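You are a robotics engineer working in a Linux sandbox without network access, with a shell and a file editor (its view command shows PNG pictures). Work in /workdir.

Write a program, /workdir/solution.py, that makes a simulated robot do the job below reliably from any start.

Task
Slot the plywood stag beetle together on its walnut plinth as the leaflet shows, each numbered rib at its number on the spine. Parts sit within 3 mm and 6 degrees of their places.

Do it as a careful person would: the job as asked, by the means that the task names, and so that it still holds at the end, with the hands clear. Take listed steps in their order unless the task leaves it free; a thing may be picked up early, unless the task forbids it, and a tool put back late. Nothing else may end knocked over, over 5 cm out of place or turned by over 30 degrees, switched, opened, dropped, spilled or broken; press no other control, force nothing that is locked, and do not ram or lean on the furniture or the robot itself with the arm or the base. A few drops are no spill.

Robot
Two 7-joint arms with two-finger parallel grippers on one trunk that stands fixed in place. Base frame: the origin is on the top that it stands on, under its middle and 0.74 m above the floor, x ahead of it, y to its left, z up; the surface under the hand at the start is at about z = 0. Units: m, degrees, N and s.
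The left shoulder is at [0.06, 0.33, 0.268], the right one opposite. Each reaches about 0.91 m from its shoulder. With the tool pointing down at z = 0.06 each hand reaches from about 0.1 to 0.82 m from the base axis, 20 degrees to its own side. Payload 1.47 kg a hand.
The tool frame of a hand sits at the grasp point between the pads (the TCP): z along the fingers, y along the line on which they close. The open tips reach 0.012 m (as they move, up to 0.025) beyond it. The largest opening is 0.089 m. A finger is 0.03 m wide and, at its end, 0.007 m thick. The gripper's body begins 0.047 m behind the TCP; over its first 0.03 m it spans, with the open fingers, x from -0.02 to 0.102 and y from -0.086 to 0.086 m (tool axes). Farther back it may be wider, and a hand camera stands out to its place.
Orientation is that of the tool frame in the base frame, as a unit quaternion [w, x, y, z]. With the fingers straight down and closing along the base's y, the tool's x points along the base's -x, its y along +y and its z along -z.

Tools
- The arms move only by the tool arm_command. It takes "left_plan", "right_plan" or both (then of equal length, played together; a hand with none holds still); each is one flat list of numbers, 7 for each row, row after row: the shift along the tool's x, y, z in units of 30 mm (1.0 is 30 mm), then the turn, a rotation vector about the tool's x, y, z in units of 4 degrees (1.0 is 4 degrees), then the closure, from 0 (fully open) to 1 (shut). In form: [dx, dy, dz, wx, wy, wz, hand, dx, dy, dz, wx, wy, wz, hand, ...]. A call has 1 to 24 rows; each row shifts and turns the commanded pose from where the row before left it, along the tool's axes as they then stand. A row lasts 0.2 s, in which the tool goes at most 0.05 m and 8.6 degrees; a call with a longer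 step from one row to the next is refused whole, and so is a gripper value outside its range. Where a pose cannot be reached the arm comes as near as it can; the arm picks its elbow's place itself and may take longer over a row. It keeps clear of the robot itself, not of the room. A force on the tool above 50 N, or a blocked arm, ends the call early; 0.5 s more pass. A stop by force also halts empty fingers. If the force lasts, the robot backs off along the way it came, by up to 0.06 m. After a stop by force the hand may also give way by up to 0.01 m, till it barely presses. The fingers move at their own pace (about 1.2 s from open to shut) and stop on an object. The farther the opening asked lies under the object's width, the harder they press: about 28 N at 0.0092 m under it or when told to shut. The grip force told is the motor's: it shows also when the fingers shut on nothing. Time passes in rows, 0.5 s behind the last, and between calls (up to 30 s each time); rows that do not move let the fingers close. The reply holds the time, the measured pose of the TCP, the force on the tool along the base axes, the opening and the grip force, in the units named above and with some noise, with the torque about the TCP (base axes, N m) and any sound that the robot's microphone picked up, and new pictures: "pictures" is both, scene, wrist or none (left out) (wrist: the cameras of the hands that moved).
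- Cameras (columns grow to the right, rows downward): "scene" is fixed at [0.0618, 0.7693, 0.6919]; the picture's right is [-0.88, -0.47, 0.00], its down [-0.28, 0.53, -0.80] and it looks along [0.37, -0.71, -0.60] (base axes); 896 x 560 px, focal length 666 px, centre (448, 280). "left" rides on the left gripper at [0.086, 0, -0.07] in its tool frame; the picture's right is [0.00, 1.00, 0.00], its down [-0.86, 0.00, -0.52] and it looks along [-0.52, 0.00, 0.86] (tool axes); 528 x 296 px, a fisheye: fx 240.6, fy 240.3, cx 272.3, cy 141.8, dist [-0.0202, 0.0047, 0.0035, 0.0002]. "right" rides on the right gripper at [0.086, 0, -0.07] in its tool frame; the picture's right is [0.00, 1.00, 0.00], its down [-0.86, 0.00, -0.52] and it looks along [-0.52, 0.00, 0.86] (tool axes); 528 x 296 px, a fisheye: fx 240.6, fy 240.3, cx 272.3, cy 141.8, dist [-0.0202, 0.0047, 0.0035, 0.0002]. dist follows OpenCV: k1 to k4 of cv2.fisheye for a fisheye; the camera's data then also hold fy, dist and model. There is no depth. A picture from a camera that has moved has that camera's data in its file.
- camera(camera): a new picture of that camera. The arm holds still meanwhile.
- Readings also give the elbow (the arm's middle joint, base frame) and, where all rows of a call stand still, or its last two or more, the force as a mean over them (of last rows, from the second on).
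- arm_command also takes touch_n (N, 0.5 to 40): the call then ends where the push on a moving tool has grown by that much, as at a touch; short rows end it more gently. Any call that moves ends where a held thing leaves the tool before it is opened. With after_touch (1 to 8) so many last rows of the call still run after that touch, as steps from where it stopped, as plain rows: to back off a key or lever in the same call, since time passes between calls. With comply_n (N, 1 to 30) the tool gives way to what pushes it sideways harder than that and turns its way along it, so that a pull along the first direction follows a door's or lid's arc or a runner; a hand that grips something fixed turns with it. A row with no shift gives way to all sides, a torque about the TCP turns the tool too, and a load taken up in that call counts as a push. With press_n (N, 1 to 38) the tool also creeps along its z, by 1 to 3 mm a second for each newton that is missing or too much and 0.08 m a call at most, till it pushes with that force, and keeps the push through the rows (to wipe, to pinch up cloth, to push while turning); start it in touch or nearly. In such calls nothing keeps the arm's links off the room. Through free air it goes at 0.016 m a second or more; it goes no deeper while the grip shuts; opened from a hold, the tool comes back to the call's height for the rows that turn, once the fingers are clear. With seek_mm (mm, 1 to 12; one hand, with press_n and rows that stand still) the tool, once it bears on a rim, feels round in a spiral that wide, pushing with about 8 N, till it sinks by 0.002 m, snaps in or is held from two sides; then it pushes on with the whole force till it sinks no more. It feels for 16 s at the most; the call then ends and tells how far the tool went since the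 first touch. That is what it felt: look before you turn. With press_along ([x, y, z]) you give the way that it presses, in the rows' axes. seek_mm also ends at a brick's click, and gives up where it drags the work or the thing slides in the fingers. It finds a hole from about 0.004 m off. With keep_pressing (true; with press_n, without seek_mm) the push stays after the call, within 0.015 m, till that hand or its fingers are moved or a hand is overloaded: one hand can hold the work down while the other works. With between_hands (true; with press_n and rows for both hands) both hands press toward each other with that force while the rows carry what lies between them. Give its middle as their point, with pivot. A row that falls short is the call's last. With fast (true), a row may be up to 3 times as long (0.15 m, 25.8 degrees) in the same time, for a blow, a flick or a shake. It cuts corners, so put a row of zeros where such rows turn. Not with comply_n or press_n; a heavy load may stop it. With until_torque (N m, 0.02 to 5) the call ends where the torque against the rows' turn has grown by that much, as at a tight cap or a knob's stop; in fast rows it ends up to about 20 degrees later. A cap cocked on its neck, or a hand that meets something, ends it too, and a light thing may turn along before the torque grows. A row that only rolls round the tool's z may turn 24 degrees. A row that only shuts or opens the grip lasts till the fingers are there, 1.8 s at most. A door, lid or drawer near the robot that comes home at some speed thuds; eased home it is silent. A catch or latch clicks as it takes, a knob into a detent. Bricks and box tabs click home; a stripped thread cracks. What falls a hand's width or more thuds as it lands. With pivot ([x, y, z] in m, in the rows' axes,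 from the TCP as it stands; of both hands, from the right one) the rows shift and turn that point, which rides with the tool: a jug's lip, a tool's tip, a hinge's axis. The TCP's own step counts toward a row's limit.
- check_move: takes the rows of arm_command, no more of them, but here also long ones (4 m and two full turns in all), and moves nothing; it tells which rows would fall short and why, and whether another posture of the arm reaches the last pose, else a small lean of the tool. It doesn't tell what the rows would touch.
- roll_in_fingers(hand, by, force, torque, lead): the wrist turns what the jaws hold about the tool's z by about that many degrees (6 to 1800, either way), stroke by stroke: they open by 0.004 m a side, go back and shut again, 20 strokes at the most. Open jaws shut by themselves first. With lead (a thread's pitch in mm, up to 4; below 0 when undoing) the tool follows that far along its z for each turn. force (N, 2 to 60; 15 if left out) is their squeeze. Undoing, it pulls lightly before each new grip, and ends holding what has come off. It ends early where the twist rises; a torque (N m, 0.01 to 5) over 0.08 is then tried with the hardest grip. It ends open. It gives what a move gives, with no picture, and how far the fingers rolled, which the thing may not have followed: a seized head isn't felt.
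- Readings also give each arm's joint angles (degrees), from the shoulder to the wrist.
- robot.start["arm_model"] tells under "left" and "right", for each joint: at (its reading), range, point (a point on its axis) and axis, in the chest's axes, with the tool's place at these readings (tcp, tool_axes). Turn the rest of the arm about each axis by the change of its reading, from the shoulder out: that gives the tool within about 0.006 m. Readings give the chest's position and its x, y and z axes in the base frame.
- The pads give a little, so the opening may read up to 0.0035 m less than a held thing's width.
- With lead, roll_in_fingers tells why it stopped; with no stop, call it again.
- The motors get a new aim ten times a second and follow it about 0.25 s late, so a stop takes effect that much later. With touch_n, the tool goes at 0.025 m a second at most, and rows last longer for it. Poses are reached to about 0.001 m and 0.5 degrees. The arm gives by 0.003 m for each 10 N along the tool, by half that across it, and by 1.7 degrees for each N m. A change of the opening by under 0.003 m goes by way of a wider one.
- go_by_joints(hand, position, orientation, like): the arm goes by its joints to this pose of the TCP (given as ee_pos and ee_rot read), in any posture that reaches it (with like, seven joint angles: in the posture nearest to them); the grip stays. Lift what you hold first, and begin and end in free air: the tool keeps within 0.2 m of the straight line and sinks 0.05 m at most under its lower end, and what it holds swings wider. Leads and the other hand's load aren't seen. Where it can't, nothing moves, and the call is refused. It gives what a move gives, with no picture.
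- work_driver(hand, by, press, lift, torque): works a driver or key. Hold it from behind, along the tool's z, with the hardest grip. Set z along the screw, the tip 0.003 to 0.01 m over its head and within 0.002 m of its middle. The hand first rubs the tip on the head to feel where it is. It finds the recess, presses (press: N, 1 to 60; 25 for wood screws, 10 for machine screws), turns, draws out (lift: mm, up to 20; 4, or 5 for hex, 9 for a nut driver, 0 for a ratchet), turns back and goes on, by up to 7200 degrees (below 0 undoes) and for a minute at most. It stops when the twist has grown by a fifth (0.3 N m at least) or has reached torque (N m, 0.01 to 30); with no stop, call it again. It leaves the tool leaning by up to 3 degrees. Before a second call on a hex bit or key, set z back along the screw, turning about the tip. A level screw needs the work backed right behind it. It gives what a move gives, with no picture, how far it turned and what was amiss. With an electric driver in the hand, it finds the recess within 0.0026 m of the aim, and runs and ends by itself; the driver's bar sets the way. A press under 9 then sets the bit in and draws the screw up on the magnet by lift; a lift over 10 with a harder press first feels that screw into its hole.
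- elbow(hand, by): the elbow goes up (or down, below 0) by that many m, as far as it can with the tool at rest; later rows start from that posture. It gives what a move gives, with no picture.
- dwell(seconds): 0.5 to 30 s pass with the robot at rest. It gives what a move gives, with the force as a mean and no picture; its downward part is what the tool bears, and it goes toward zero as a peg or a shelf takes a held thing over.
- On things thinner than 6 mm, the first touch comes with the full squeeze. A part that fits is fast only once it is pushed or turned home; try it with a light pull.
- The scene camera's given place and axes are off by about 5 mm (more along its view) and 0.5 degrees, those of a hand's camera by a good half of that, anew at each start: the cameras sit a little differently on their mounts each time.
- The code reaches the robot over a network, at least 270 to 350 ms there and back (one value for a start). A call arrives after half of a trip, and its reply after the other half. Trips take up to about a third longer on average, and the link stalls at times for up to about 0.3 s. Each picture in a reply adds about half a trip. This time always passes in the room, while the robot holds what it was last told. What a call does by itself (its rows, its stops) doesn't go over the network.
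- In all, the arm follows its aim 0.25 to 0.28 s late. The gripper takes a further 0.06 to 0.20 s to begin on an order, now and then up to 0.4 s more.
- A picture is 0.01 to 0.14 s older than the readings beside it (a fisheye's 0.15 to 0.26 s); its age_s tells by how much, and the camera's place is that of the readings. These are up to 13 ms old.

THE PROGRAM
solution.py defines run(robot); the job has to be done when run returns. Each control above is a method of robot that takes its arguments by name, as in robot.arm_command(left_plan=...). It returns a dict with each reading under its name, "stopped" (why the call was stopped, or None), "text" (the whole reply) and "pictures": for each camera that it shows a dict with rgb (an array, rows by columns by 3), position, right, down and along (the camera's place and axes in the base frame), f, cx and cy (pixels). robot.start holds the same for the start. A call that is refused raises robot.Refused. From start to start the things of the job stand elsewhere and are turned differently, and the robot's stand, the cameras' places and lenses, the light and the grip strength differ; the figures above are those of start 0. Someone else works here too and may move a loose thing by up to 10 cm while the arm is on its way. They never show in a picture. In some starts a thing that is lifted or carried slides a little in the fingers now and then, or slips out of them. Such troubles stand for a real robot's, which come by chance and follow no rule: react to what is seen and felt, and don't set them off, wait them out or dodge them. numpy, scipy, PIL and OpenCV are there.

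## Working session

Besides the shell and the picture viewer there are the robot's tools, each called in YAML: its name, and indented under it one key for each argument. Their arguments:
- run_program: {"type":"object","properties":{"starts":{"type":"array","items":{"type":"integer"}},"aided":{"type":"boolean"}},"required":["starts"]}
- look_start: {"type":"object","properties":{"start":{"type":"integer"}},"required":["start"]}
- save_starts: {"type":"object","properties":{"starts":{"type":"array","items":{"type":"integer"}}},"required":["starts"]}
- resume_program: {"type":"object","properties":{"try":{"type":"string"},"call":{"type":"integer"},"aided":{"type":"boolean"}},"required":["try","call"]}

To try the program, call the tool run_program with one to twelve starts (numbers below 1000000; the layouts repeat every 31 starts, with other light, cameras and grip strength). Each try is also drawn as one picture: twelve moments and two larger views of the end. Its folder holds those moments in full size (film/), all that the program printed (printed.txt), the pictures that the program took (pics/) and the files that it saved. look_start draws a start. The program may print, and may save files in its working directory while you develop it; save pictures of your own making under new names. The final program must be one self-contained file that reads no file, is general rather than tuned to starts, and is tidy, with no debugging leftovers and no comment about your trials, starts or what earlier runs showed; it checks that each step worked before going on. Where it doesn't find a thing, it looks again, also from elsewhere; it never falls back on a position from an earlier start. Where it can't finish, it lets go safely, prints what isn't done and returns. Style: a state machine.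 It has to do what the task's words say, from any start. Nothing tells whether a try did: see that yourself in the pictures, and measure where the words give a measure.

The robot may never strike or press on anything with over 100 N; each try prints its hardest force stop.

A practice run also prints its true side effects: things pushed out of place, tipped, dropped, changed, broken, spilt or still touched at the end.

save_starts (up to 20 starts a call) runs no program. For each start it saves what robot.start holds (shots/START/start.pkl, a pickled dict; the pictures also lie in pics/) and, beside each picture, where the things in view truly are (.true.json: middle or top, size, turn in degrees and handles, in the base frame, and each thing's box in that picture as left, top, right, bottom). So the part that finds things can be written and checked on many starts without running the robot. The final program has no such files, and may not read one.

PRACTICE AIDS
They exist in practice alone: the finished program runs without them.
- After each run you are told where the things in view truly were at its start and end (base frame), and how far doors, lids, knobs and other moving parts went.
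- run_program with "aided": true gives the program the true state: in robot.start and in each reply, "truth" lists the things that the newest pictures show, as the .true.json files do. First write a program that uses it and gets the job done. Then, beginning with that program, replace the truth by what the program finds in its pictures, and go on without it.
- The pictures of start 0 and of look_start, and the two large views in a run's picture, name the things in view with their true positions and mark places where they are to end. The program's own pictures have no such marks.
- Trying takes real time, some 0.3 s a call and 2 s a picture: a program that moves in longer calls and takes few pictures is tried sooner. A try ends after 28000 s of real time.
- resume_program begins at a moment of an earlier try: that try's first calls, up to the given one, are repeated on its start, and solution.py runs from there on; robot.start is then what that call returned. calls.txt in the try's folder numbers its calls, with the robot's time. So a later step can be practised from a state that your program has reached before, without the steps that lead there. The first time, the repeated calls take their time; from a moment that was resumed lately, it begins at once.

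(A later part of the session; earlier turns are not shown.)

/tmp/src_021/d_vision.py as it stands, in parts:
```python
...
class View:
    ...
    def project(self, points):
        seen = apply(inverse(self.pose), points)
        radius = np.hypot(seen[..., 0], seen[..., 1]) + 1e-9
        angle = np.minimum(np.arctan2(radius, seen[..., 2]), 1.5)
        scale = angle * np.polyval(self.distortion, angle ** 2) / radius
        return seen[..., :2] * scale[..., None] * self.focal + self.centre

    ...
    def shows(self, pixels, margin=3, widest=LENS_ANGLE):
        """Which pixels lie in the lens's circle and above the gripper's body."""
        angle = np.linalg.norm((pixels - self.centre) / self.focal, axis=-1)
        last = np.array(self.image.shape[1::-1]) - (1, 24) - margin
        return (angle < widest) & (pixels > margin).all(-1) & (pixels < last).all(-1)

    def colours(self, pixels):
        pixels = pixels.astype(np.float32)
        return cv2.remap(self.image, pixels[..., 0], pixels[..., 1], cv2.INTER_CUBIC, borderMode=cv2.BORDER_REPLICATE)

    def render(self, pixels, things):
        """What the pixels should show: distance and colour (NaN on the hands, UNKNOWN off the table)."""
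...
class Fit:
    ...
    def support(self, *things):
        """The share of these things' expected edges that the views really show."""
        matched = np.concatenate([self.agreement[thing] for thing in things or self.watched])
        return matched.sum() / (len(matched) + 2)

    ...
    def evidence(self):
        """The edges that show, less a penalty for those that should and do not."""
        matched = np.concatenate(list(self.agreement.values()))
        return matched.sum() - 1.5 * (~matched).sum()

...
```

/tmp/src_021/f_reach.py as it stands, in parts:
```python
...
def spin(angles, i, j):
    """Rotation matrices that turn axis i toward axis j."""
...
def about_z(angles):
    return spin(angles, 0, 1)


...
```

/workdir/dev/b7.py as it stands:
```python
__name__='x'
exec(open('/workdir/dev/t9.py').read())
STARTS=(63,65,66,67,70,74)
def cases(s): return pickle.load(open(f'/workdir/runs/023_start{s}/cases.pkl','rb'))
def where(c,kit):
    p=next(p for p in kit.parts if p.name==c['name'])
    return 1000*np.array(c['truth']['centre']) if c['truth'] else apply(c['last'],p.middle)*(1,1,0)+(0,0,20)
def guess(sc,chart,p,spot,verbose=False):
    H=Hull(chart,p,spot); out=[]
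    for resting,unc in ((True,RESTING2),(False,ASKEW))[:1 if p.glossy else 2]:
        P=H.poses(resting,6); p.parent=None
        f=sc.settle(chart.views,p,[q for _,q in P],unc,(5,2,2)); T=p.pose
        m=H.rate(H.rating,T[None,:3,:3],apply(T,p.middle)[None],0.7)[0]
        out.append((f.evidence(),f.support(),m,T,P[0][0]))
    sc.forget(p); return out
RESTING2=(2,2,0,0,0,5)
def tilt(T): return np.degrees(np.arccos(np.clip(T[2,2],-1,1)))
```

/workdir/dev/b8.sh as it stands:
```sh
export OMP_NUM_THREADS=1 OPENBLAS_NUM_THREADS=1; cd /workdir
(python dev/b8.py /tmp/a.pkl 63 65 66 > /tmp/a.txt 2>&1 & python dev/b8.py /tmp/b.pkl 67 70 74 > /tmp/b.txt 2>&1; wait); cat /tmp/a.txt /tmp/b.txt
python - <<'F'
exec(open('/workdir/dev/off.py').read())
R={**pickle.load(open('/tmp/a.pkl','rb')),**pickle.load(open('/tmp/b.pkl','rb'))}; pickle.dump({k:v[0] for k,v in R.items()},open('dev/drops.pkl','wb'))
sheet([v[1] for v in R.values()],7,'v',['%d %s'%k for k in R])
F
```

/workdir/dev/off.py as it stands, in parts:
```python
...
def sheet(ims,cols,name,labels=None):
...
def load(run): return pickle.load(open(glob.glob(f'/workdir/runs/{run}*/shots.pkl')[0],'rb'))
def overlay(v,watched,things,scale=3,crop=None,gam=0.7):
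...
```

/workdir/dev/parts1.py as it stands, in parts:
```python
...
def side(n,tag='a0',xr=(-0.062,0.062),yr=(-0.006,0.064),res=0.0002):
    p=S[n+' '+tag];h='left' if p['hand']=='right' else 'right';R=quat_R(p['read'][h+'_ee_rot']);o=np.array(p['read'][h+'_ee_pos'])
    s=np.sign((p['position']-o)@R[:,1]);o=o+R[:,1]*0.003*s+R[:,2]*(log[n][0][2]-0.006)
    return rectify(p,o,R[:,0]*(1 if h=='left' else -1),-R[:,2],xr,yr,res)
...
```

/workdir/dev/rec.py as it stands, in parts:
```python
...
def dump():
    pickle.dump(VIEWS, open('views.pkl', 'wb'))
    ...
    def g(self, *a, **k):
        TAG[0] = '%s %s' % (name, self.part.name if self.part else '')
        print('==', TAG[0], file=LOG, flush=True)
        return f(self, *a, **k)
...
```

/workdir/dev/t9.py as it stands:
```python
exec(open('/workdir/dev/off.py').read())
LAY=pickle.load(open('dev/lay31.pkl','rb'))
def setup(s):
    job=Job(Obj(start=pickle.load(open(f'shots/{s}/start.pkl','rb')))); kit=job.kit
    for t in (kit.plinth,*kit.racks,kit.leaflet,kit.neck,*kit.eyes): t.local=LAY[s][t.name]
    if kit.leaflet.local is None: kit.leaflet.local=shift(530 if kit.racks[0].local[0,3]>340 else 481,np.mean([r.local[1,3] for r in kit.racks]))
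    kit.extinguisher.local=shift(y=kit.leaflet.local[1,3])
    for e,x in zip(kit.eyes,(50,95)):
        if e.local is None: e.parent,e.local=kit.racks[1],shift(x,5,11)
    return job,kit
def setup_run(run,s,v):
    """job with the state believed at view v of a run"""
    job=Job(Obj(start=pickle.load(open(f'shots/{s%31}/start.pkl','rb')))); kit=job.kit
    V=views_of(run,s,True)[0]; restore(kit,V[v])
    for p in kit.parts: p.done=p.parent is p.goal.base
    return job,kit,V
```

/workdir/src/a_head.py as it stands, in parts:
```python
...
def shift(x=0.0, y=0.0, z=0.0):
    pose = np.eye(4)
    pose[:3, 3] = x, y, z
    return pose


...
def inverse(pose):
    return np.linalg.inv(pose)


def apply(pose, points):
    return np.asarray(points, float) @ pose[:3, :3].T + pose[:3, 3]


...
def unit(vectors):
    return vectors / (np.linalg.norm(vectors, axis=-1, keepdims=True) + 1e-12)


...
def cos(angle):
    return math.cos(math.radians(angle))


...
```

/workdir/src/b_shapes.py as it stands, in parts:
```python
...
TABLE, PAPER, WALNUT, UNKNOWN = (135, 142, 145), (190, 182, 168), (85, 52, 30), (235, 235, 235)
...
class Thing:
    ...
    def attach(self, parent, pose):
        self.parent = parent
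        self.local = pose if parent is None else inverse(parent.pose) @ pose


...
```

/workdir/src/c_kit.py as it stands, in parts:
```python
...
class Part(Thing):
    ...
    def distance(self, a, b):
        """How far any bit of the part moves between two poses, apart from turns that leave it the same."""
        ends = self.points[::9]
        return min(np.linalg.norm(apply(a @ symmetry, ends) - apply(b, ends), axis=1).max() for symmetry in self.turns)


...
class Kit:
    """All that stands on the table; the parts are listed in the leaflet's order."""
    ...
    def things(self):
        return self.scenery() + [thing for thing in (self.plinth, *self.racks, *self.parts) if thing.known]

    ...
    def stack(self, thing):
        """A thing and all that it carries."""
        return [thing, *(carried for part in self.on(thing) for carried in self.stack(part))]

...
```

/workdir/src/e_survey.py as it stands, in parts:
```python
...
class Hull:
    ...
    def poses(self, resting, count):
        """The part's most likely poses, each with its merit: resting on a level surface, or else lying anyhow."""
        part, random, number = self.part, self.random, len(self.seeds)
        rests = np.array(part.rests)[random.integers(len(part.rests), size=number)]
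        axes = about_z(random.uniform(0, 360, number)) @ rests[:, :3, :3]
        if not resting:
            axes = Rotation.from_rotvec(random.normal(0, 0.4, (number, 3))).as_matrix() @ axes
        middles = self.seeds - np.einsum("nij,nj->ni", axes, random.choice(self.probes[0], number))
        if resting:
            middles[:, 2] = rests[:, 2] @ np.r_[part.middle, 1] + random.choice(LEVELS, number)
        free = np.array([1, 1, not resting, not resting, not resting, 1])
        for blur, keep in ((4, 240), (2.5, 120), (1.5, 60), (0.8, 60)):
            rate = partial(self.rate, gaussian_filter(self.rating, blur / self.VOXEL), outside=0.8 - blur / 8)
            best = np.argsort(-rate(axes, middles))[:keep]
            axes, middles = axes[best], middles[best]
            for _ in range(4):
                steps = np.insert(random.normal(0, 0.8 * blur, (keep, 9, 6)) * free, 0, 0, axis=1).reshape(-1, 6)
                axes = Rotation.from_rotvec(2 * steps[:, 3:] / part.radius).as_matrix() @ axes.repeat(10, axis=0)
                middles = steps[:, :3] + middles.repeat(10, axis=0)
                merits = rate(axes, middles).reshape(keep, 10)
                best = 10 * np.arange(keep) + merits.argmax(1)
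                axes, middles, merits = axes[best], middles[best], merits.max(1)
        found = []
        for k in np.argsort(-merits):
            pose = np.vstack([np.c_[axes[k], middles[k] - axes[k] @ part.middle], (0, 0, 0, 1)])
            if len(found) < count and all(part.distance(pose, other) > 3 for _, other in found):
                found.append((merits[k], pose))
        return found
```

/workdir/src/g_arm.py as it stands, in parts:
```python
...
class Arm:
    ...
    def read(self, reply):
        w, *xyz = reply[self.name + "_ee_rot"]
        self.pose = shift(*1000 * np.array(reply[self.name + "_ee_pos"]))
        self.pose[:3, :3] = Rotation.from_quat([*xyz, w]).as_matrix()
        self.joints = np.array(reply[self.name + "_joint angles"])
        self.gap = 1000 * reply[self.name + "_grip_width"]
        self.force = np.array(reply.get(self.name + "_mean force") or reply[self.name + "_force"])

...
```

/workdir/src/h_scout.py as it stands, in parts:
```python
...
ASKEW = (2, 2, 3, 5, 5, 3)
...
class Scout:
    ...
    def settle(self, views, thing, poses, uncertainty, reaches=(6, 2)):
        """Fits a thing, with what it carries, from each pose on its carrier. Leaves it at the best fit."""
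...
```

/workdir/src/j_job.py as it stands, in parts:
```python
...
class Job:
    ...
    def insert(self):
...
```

```bash
cd /workdir && time sh dev/b8.sh
```

```text
63 title plate     [96, 334, 170, 282, 107, 138] -237 0.25 0.46 | -176 0.31 0.30 F z 29 tilt 163 1+3s
63 left wing rail  [112, 76, 165, 224, 279, 605] -156 0.32 0.49 | -236 0.10 0.57 R err 90.0 tilt 180/0 1+3s
63 rib 7           [5, 138, 519, 629, 680, 616] -137 0.32 0.32 |  -74 0.27 0.48 F err 59.1 tilt 22/0 1+3s
63 neck            [3, 195, 155, 469, 455, 689]  224 0.97 0.84 |  224 0.98 0.85 R err 0.5 tilt 180/180 1+1s
63 narrow leg arch [68, 141, 448, 596, 47, 161]  210 0.95 0.38 |  220 0.97 0.38 F err 0.4 tilt 0/0 1+4s
63 rib 1           [5, 361, 333, 109, 428, 294]  -42 0.44 0.34 |  -30 0.48 0.39 F err 8.9 tilt 4/16 1+2s
63 head            [9, 415, 394, 210, 662]       260 0.73 0.61 |  631 0.91 0.62 F z 29 tilt 180 1+6s
65 rib 3           [5, 51, 235, 338, 277]       -186 0.25 0.38 | -126 0.31 0.38 F err 13.9 tilt 93/48 1+3s
65 right wing rail [33, 130, 181, 143, 227, 242] -242 0.22 0.34 |  134 0.73 0.30 F z 17 tilt 87 1+3s
65 rib 8           [7, 89, 126, 344, 702, 684]   -19 0.55 0.44 |  105 0.91 0.38 F err 2.7 tilt 2/11 1+3s
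65 neck            [95, 113, 97, 645, 703, 85]   -80 0.35 0.59 |  -92 0.30 0.55 R err 37.8 tilt 180/24 1+2s
65 wide leg arch   [115, 90, 598, 586, 401, 637]  -82 0.49 0.34 |  277 0.95 0.43 F err 0.2 tilt 0/0 1+4s
65 head            [9, 409, 431, 396, 211]      -127 0.54 0.49 |  624 0.88 0.54 F z 29 tilt 0 1+6s
65 spine           [279, 161]                   -634 0.07 0.39 | -319 0.16 0.35 F err 284.1 tilt 49/0 1+5s
66 rib 6           [7, 237]                       95 0.77 0.78 |  100 0.80 0.75 R err 1.1 tilt 0/0 1+3s
66 left wing rail  [134, 263, 154, 207, 90, 402] -214 0.16 0.42 | -156 0.26 0.51 F err 101.0 tilt 1/0 1+3s
66 feeler          [683, 900, 638, 373, 96, 263]  -40 0.49 0.33 | -124 0.24 0.43 R err 92.2 tilt 0/3 1+3s
66 neck            [155, 253, 192, 614, 280, 223] -114 0.40 0.63 |   86 0.75 0.60 F err 1.1 tilt 170/169 1+2s
66 spine           [444, 212, 334, 49, 408]     -268 0.11 0.41 | -180 0.12 0.22 F err 234.7 tilt 17/0 1+4s
66 head            [7, 376, 383, 365, 190, 493]   -2 0.60 0.62 |  638 0.88 0.58 F z 29 tilt 180 1+6s
66 narrow leg arch [642, 586, 426, 251, 170, 551]  -85 0.47 0.31 |  239 0.92 0.43 F err 0.9 tilt 0/0 1+4s
67 rib 6           [3, 223, 991]                -122 0.34 0.43 | -104 0.38 0.56 F err 9.7 tilt 121/7 1+3s
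67 medium leg arch [45, 313, 26, 753, 734, 670] -117 0.47 0.51 | -260 0.18 0.39 R err 4.6 tilt 0/6 1+4s
67 title plate     [95, 106, 491, 122, 157, 650] -134 0.31 0.49 | -142 0.32 0.40 R z 32 tilt 180 1+2s
67 head            [11, 198, 392, 330, 330, 575]  106 0.65 0.67 |  666 0.92 0.68 F z 29 tilt 0 1+6s
67 neck            [3, 443, 116, 392, 456, 543]  218 0.96 0.83 |  230 0.98 0.86 F err 0.7 tilt 179/180 1+2s
67 left wing rail  [87, 128, 462, 180, 631, 66] -344 0.08 0.54 | -294 0.08 0.54 F err 121.6 tilt 27/90 1+3s
67 feeler          [9, 622, 646, 378, 586, 51]   182 0.87 0.85 |  190 0.88 0.85 F err 0.4 tilt 90/90 1+3s
70 right wing rail [138, 65, 332, 276, 84, 748] -108 0.31 0.45 |  -77 0.33 0.31 F z 34 tilt 2 1+2s
70 wide leg arch   [429, 547, 549, 457, 217, 77] -201 0.38 0.38 |  384 0.98 0.61 F err 0.7 tilt 9/9 1+4s
70 head            [20, 389, 215, 382, 642, 509]   85 0.64 0.77 |  802 0.95 0.77 F z 29 tilt 0 1+6s
70 rib 7           [10, 546, 662, 116, 623, 531] -194 0.17 0.39 |  -32 0.42 0.54 F err 59.9 tilt 23/90 1+3s
70 rib 2           [2, 333, 484, 426]             81 0.75 0.65 |   85 0.75 0.60 R err 0.6 tilt 0/0 1+3s
70 neck            [6, 599, 197, 238, 476, 443]  218 0.95 0.93 |  222 0.96 0.93 R err 0.2 tilt 90/90 1+2s
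70 title plate     [70, 105, 243, 196, 85, 286] -204 0.26 0.41 | -145 0.32 0.53 F z 33 tilt 162 1+3s
74 right wing rail [139, 65, 75, 372, 319, 12]   -90 0.42 0.47 | -102 0.35 0.30 R z 36 tilt 0 1+3s
74 rib 6           [4, 60, 252, 52, 321, 210]   -169 0.31 0.48 |   94 0.80 0.52 F err 0.8 tilt 43/43 1+3s
74 rib 8           [10, 761, 655, 163, 759, 152] -146 0.27 0.37 | -102 0.34 0.35 F err 8.0 tilt 105/106 1+3s
74 medium leg arch [24, 559, 717, 44, 112, 138]  346 0.93 0.80 |  348 0.93 0.79 R err 0.6 tilt 90/90 1+4s
74 head            [1, 339, 288, 386]           -690 0.15 0.47 | -645 0.28 0.38 F z 15 tilt 149 1+5s
74 title plate     [134, 291, 6, 337, 73, 241]   154 0.80 0.46 |  126 0.77 0.58 R z 32 tilt 0 1+2s
74 neck            [2, 123, 134, 269, 435, 130]  207 0.93 0.90 |  210 0.94 0.89 R err 0.5 tilt 90/90 1+2s
real	1m43.233s
user	3m16.811s
sys	0m1.908s
```

View /workdir/pics/v.png

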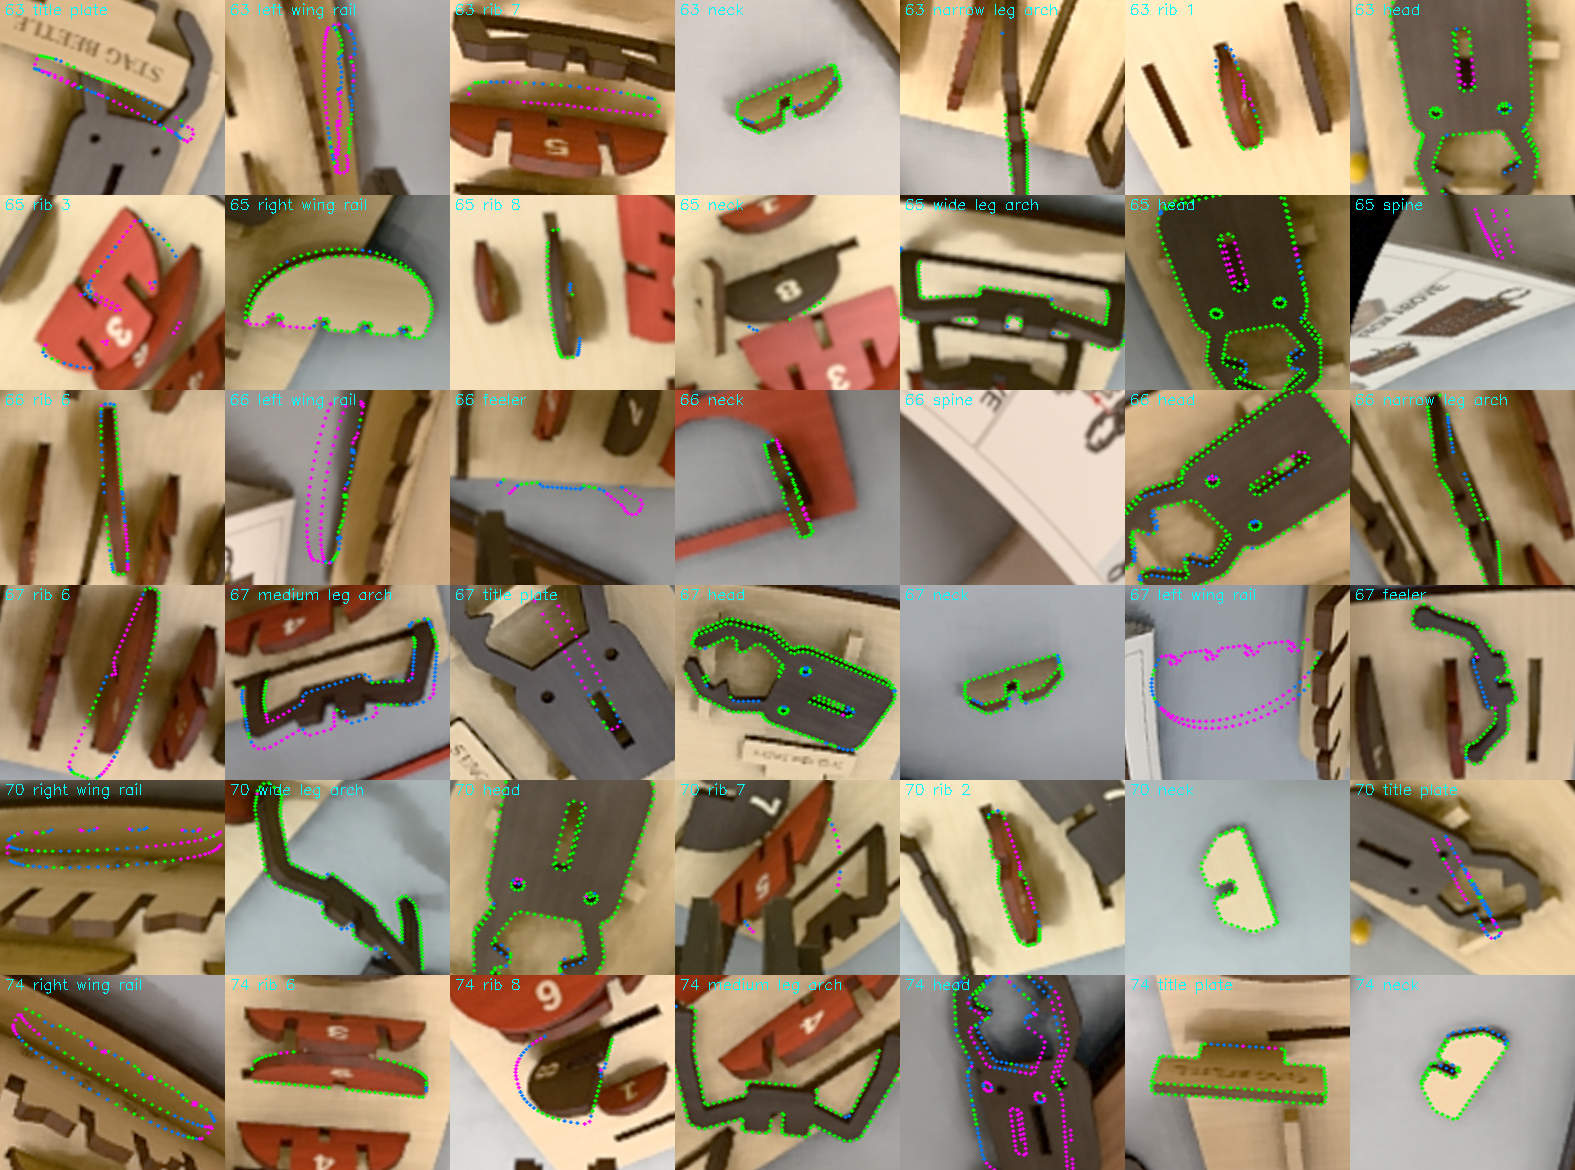

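```bash
cd /workdir && cat > dev/hunt.py <<'F'
def outline(prism, count):
    """Points spread evenly around the outline, half way up, with the outward normals there."""
    corners = prism.loops[0]
    sides = prism.side[:len(corners)]
    ends = np.linalg.norm(sides, axis=1).cumsum()
    along = (0.618 * np.arange(count) + 0.01) % 1 * ends[-1]
    k = np.searchsorted(ends, along)
    points = corners[k] + sides[k] + unit(sides[k]) * (along - ends[k])[:, None]
    out = unit(sides[k])[:, ::-1] * (1, -1) * np.sign(cv2.contourArea(corners.astype(np.float32), True))
    return points.astype(np.float32), out.astype(np.float32)

PAR=dict(sat=0.08,tau=0.35,seeds=400000,bins=8,reach=150)
class Clues:
    def __init__(self, view, spot, reach, things):
        self.origin = view.pose[:3, 3]
        ahead = unit(spot - self.origin)
        right = unit(np.cross(view.pose[:3, 1], ahead))
        self.axes, self.focal, self.reach = np.array([right, np.cross(ahead, right), ahead]), math.dist(spot, self.origin), reach
        plane = spot + np.stack(np.mgrid[-reach:reach + 1, -reach:reach + 1], -1) @ self.axes[:2]
        pixels = view.project(plane)
        self.rays = unit(plane - self.origin)
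        depth, expected = view.render(pixels, things)
        depth = np.minimum(depth, self.origin[2] / np.maximum(-self.rays[..., 2], 1e-3))
        blind = ~view.shows(pixels) | np.isnan(expected[..., 0]) | (expected == PAPER).all(-1)
        blind[[0, -1]] = blind[:, [0, -1]] = True
        self.depth = np.where(blind, 0, depth * (self.rays @ ahead) + 3).astype(np.float32)
        known = cv2.morphologyEx(np.dstack([np.nan_to_num(expected), depth]), cv2.MORPH_GRADIENT, np.ones((3, 3))).max(-1) > 12
        known = cv2.dilate((known | blind).astype(np.uint8), np.ones((3, 3))) > 0
        log = np.log(view.colours(pixels).clip(0) + 12)
        fine, coarse = (np.array(np.gradient(cv2.GaussianBlur(log, (0, 0), blur), axis=(0, 1))) for blur in (0.8, 2.5))
        size = np.linalg.norm(fine, axis=0) + 1e-9
        sharp = size - (fine * coarse).sum(0) / size
        strength = np.clip(sharp.max(-1) / PAR['sat'] * (self.focal / 230), 0, 1)
        angle = np.angle(((fine[0] + 1j * fine[1]) ** 2).sum(-1)) / 2
        bins = np.linspace(0, np.pi, PAR['bins'], endpoint=False)
        self.edges = (strength[..., None] * np.cos(angle[..., None] - bins) ** 8).astype(np.float32)
        self.edges[known] = self.edges[known].clip(0, PAR['tau'])
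        self.fresh = np.where(known, 0, strength) ** 2
        self.log = log

    def spread(self, radius):
        edges = cv2.dilate(self.edges, cv2.getStructuringElement(cv2.MORPH_ELLIPSE, (2 * radius + 1,) * 2))
        self.table = cv2.GaussianBlur(edges, (0, 0), 0.5 + radius / 2) - PAR['tau']

    def rate(self, axes, middles, points, normals):
        """axes: of the sheet"""
        axes, middles = (self.axes @ axes).astype(np.float32), ((middles - self.origin) @ self.axes.T).astype(np.float32)
        sight = np.einsum("nij,ni->nj", axes, middles)
        lift = -3 * np.sign(sight[:, 2:] * (sight[:, :2] @ normals.T + (points * normals).sum(1)))
        x, y, z = (middles[:, [k]] + axes[:, k, :2] @ points.T + axes[:, k, 2:] * lift for k in range(3))
        tx, ty, tz = (axes[:, k, 1::-1] @ (normals * np.float32((1, -1))).T for k in range(3))
        x, y = x / z, y / z
        turn = (np.arctan2(x * tz - tx, ty - y * tz) * (PAR['bins'] / np.pi) + (PAR['bins'] + 0.5)).astype(np.int32) % PAR['bins']
        i, j = ((self.focal * w + (self.reach + 0.5)).clip(0, 2 * self.reach).astype(np.int32) for w in (x, y))
        return (self.table[i, j, turn] * (z < self.depth[i, j])).mean(1)


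def hunt(views, things, part, spot, count):
    random, number, prism = np.random.default_rng(0), PAR['seeds'], part.prisms[0]
    clues = [Clues(view, spot, int(PAR['reach']+part.radius/2), things) for view in views]
    points, normals = outline(prism, 96)
    middle = points.mean(0); points = points - middle
    rate = lambda axes, middles, n: np.concatenate([sum(c.rate(axes[k:k + 4000], middles[k:k + 4000], points[:n], normals[:n]) for c in clues) for k in range(0, len(axes), 4000)])
    # seeds
    weights = np.array([c.fresh for c in clues]); 
    v, i, j = np.unravel_index(random.choice(weights.size, number, p=weights.ravel() / weights.sum(dtype=float)), weights.shape)
    rays, origins = np.array([c.rays for c in clues])[v, i, j], np.array([c.origin for c in clues])[v]
    angles = random.uniform(0, 360, (number, 3))
    angles -= angles % (1, 90, 180) * (random.random((number, 3)) < (0, 0.3, 0.5))
    axes = about_z(angles[:, 0]) @ spin(angles[:, 1], 1, 2) @ about_z(angles[:, 2])
    anchors = np.einsum("nij,nj->ni", axes, np.c_[random.choice(points, number), random.choice((-3, 3), number)])
    heights = (-axes[:, 2, :2] @ points[:40].T).max(1) + 3 * np.abs(axes[:, 2, 2]) + random.choice((0, 0, 6, 16, 16, 16, 16, 24, 32, 40, 48), number)
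    middles = origins + rays * ((heights + anchors[:, 2] - origins[:, 2]) / rays[:, 2])[:, None] - anchors
    for c in clues: c.spread(3)
    for n, keep in ((6, number // 8), (16, number // 80), (48, 1000)):
        best = np.argsort(-rate(axes, middles, n))[:keep]
        axes, middles = axes[best], middles[best]
    for radius, keep, n in ((3, 800, 48), (2, 250, 64), (1, 100, 96), (0, 60, 96)):
        for c in clues: c.spread(radius)
        best = np.argsort(-rate(axes, middles, n))[:keep]
        axes, middles = axes[best], middles[best]
        for _ in range(5):
            steps = np.insert(random.normal(0, 0.6 * (radius + 1), (keep, 9, 6)), 0, 0, axis=1).reshape(-1, 6)
            axes = axes.repeat(10, axis=0) @ Rotation.from_rotvec(steps[:, 3:] / np.r_[points.std(0)[::-1], np.linalg.norm(points.std(0))]).as_matrix()
            middles = steps[:, :3] + middles.repeat(10, axis=0)
            merits = rate(axes, middles, n).reshape(keep, 10)
            best = 10 * np.arange(keep) + merits.argmax(1)
            axes, middles, merits = axes[best], middles[best], merits.max(1)
    found = []
    for k in np.argsort(-merits):
        pose = np.vstack([np.c_[axes[k], middles[k]], (0, 0, 0, 1)]) @ shift(*-middle) @ inverse(prism.frame)
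        if len(found) < count and all(part.distance(pose, other) > 5 for _, other in found):
            found.append((merits[k] / len(clues), pose))
    return found, clues
F
cat > dev/b8.py <<'F'
exec(open('/workdir/dev/b7.py').read()); exec(open('/workdir/dev/hunt.py').read())
import os
PAR.update(eval('dict(%s)'%os.environ.get('PAR','')))
GT=pickle.load(open('dev/drops_gt.pkl','rb')) if os.path.exists('dev/drops_gt.pkl') else {}
res={}
for s in map(int,sys.argv[2:]):
    C=cases(s); found={}
    for c in C:
        job,kit,V=setup_run('023',s,c['first']); sc=job.scout; N={p.name:p for p in kit.parts}; p=N[c['name']]
        for n,T in found.items(): N[n].attach(None,T)
        if (s,p.name) in GT: found[p.name]=GT[s,p.name]
        if os.environ.get('NEW') and (s,p.name) in GT: continue
        t0=time.time(); views=V[c['first']+10:c['end']]; w=where(c,kit); last=apply(c['last'],p.middle)
        if p.name=='spine': continue
        P,clues=hunt(views,kit.things(),p,np.r_[w[:2]+(15,-15),25],6); t1=time.time(); p.parent=None
        f=sc.settle(views,p,[q for _,q in P],ASKEW,(4,2,2)); T=p.pose; rank=int(np.argmin([p.distance(T,q) for _,q in P]))
        if f.support()>0.62: found.setdefault(c['name'],T)
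        ctr=apply(T,p.middle); e=np.linalg.norm(ctr-w)
        ok='' if (s,p.name) not in GT else 'ok' if min(p.distance(T@f_,GT[s,p.name]) for f_ in FLIPS(p))<4 else 'BAD'
        print(s,'%-15s'%p.name,len(views),'from last %3.0f'%math.dist(ctr[:2],last[:2]),'merit %.2f %.2f #%d'%(P[0][0],P[-1][0],rank),'%4.0f %.2f'%(f.evidence(),f.support()),'err %.1f tilt %.0f/%d'%(e,tilt(T),c['truth']['tilt']) if c['truth'] else 'z %.0f tilt %.0f'%(ctr[2],tilt(T)),'%.0f+%.0fs'%(t1-t0,time.time()-t1),ok,flush=True)
        p.attach(None,T); res[s,p.name]=(T,overlay(V[c['end']-1],[p],kit.things(),2,(225,195)))
pickle.dump(res,open(sys.argv[1],'wb'))
F
cat >> dev/b7.py <<'F'
def FLIPS(p): return [np.eye(4)]+({'head':[shift(z=6)@turn(x=180)],'title plate':[turn(z=180)]}.get(p.name,[]))
F
time sh dev/b8.sh
```

```text
63 title plate     3 from last  99 merit 0.14 0.10 #2  -38 0.55 z 33 tilt 90 3+1s 
63 left wing rail  3 from last   0 merit 0.20 0.13 #0  170 0.77 err 0.3 tilt 0/0 3+2s 
63 rib 7           3 from last   4 merit 0.18 0.14 #3  118 0.98 err 2.4 tilt 7/0 3+1s 
63 neck            3 from last  63 merit 0.42 0.35 #0  228 0.98 err 0.7 tilt 179/180 3+0s 
63 narrow leg arch 3 from last   0 merit 0.25 0.25 #0  328 0.97 err 0.4 tilt 0/0 3+0s 
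63 rib 1           3 from last   3 merit 0.17 0.12 #3   62 0.91 err 0.8 tilt 20/16 2+1s 
63 head            3 from last   3 merit 0.38 0.37 #1  726 0.92 z 29 tilt 0 2+1s 
65 rib 3           3 from last 200 merit 0.35 0.34 #0  118 0.90 err 179.3 tilt 48/48 2+1s 
65 right wing rail 3 from last  23 merit 0.31 0.31 #0  132 0.73 z 17 tilt 87 3+0s 
65 rib 8           3 from last   7 merit 0.15 0.10 #2  121 0.94 err 1.2 tilt 15/11 3+1s 
65 neck            3 from last 127 merit 0.17 0.17 #3    2 0.59 err 190.5 tilt 133/24 2+0s 
65 wide leg arch   3 from last   1 merit 0.13 0.05 #0  278 0.95 err 0.2 tilt 0/0 3+2s 
65 head            3 from last   1 merit 0.36 0.35 #0  621 0.88 z 29 tilt 180 3+1s 
66 rib 6           3 from last  17 merit 0.22 0.16 #1  109 0.82 err 0.6 tilt 3/0 2+1s 
66 left wing rail  3 from last   1 merit 0.25 0.13 #0   82 0.69 err 1.2 tilt 3/0 3+1s 
66 feeler          3 from last   5 merit 0.14 0.11 #0  133 0.89 err 0.3 tilt 3/3 3+0s 
66 neck            3 from last  78 merit 0.26 0.24 #0   78 0.73 err 1.3 tilt 169/169 2+0s 
66 head            3 from last   0 merit 0.32 0.32 #0  641 0.88 z 29 tilt 0 2+1s 
66 narrow leg arch 3 from last 143 merit 0.26 0.24 #0    0 0.00 err 143.9 tilt 47/0 3+1s 
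67 rib 6           3 from last 256 merit 0.18 0.16 #4   45 0.87 err 248.5 tilt 117/7 3+1s 
67 medium leg arch 3 from last   9 merit 0.22 0.14 #0  290 0.93 err 0.4 tilt 6/6 2+1s 
67 title plate     3 from last  14 merit 0.16 0.11 #1  -13 0.58 z 19 tilt 86 2+1s 
67 head            3 from last   2 merit 0.41 0.40 #0  752 0.92 z 29 tilt 0 2+1s 
67 neck            3 from last  64 merit 0.41 0.41 #0  228 0.97 err 0.7 tilt 179/180 2+0s 
67 left wing rail  3 from last 178 merit 0.14 0.12 #3 -164 0.05 err 189.1 tilt 87/90 2+1s 
67 feeler          3 from last  28 merit 0.28 0.28 #0  185 0.87 err 0.4 tilt 90/90 3+0s 
70 right wing rail 3 from last 325 merit 0.20 0.18 #1   19 0.70 z 23 tilt 166 2+0s 
70 wide leg arch   3 from last   7 merit 0.30 0.30 #0  384 0.98 err 0.7 tilt 9/9 3+0s 
70 head            3 from last  13 merit 0.35 0.35 #0  790 0.95 z 29 tilt 0 3+1s 
70 rib 7           3 from last  61 merit 0.26 0.16 #0  208 0.97 err 0.4 tilt 90/90 3+0s 
70 rib 2           3 from last   5 merit 0.12 0.04 #0  111 0.80 err 0.7 tilt 0/0 3+1s 
70 neck            3 from last  74 merit 0.38 0.33 #0  226 0.97 err 0.7 tilt 89/90 2+0s 
70 title plate     3 from last 109 merit 0.28 0.27 #0  236 0.98 z 16 tilt 179 2+0s 
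74 right wing rail 3 from last 291 merit 0.19 0.19 #0   62 0.73 z 27 tilt 175 2+0s 
74 rib 6           3 from last 159 merit 0.23 0.21 #3   71 0.84 err 173.2 tilt 32/43 2+1s 
74 rib 8           3 from last  34 merit 0.15 0.11 #0  134 0.94 err 0.4 tilt 107/106 2+1s 
74 medium leg arch 3 from last   6 merit 0.26 0.26 #0  340 0.93 err 0.6 tilt 90/90 2+0s 
74 head            3 from last   1 merit 0.30 0.29 #1  570 0.87 z 18 tilt 163 2+1s 
74 title plate     3 from last   8 merit 0.20 0.14 #0  152 0.79 z 32 tilt 0 2+1s 
74 neck            3 from last  18 merit 0.37 0.31 #0  212 0.94 err 0.5 tilt 94/90 2+0s 
real	1m7.816s
user	2m8.707s
sys	0m3.615s
```

View /workdir/pics/v.png

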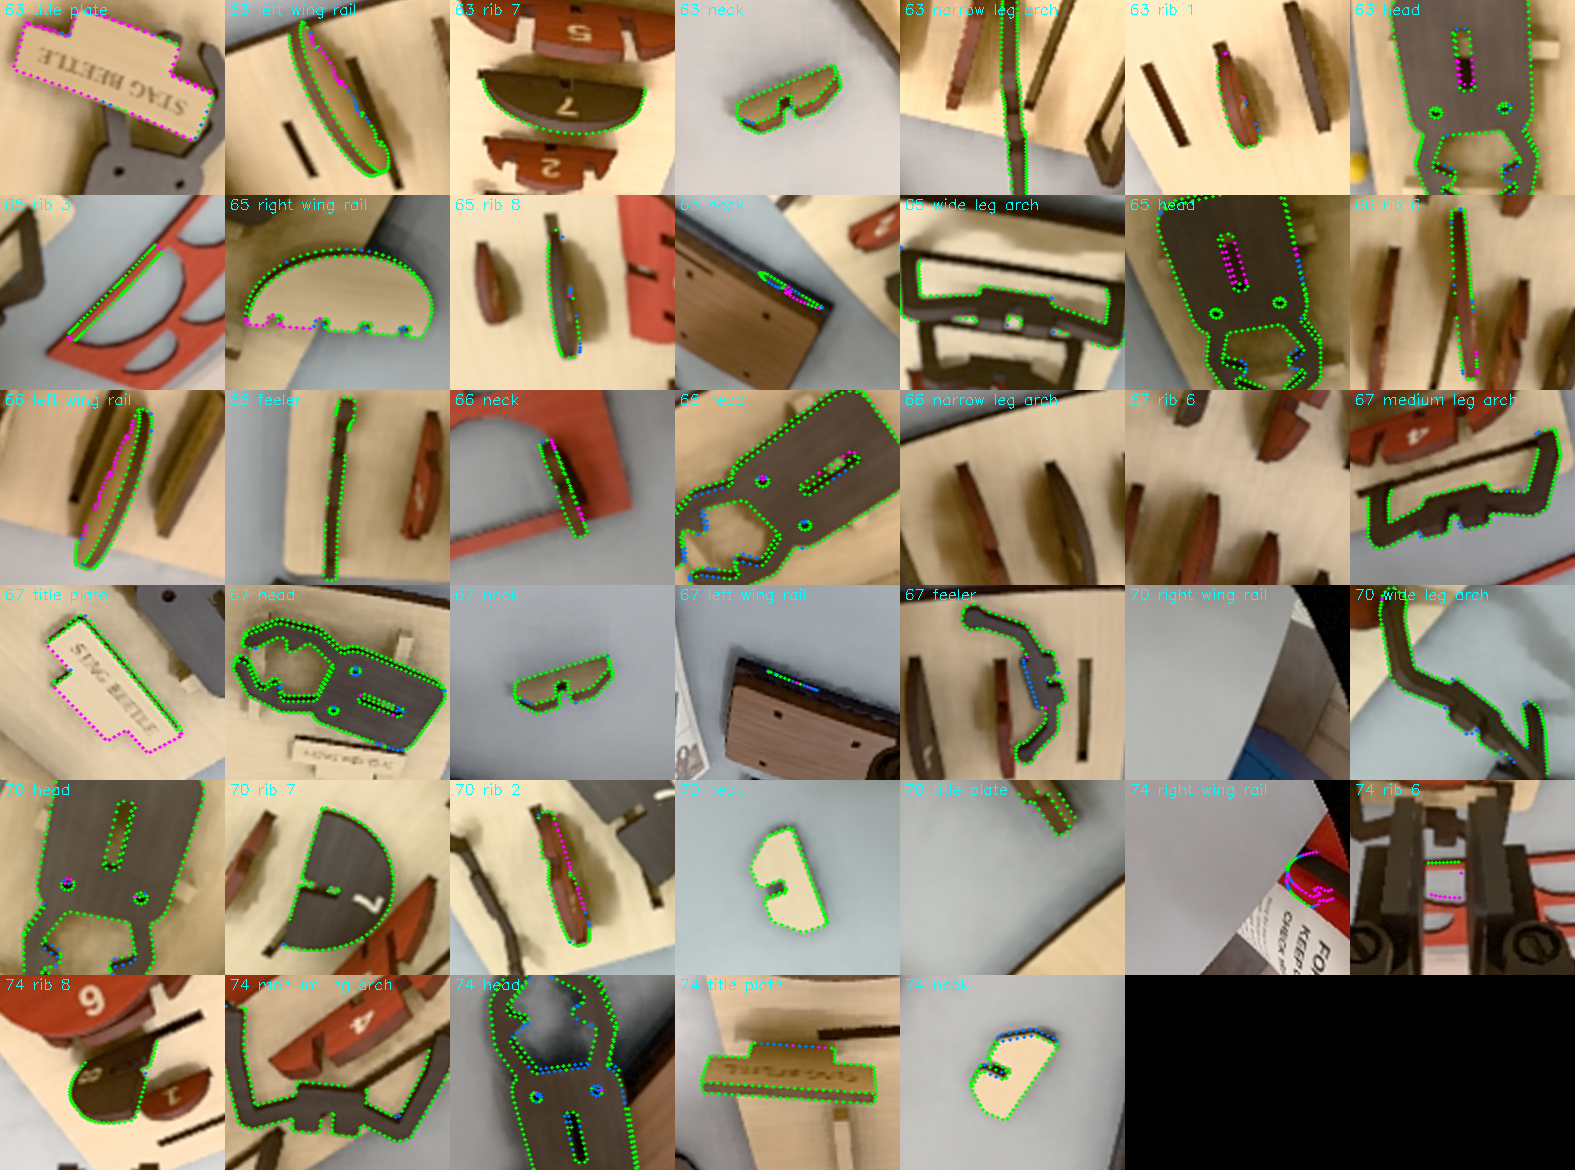

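```bash
cd /workdir && python - <<'F'
exec(open('dev/b7.py').read())
D=pickle.load(open('dev/drops.pkl','rb')); kit=Kit(); N={p.name:p for p in kit.parts}
for s in STARTS:
    for c in cases(s):
        if (s,c['name']) in D:
            p=N[c['name']]; x=apply(D[s,p.name],p.middle); w=where(c,kit)
            if math.dist(x[:2],w[:2])>60: print(s,p.name,x,w,apply(c['last'],p.middle))
F
```

```text
63 title plate [ 320.21 -167.29   32.98] [369.72 -81.7   20.  ] [369.72 -81.7  151.97]
65 rib 3 [565.86 575.98  18.54] [389. 549.  30.] [369.99 534.08  90.33]
65 neck [316.27 317.32  24.87] [334. 507.  28.] [348.73 440.2  141.75]
66 narrow leg arch [338.02   5.49  33.95] [421. 123.  35.] [421.59 122.1   69.93]
67 rib 6 [422.05   3.15  32.43] [405. 251.  37.] [405.74 258.62 161.61]
67 left wing rail [ 426.83 -208.65   32.87] [ 355. -383.   19.] [ 376.17 -378.87   86.11]
70 right wing rail [ 627.58 -460.7    23.04] [ 423.33 -208.5    20.  ] [ 423.33 -208.5    85.5 ]
70 title plate [401.02  55.14  15.79] [368.15 -48.34  20.  ] [368.15 -48.34 112.05]
74 right wing rail [ 637.39 -393.91   27.36] [ 426.08 -193.46   20.  ] [ 426.08 -193.46   60.68]
74 rib 6 [569.35 633.7   25.29] [397. 620.  35.] [411.36 615.08  90.88]
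```

```bash
cd /workdir && python - <<'F'
exec(open('dev/b7.py').read())
ims=[];lab=[]
for run,s in (('023',65),('023',66),('021',31),('021',46)):
    job,kit,V=setup_run(run,s,17); p=kit.parts[-2]; got={1:[],-1:[]}
    for k,v in enumerate(V[:100]):
        if v.rec['state']['title plate'][0]!='rack of the spine': continue
        eye=apply(inverse(p.pose),v.pose[:3,3]); d=np.linalg.norm(eye); px=v.project(apply(p.pose,(0,0,22)))
        if v.shows(px,25): got[int(np.sign(eye[1]))].append((abs(eye[1])/d/d,k,px))
    for sg in (-1,1):
        for _,k,px in sorted(got[sg],key=lambda g:-g[0])[:2]:
            ims.append(cv2.resize(cv2.getRectSubPix(V[k].image,(90,70),tuple(map(float,px))),None,fx=3,fy=3,interpolation=cv2.INTER_CUBIC)); lab.append('%d v%d side %d'%(s,k,sg))
sheet(ims,4,'v',lab)
F
```

```text
(no output)
```

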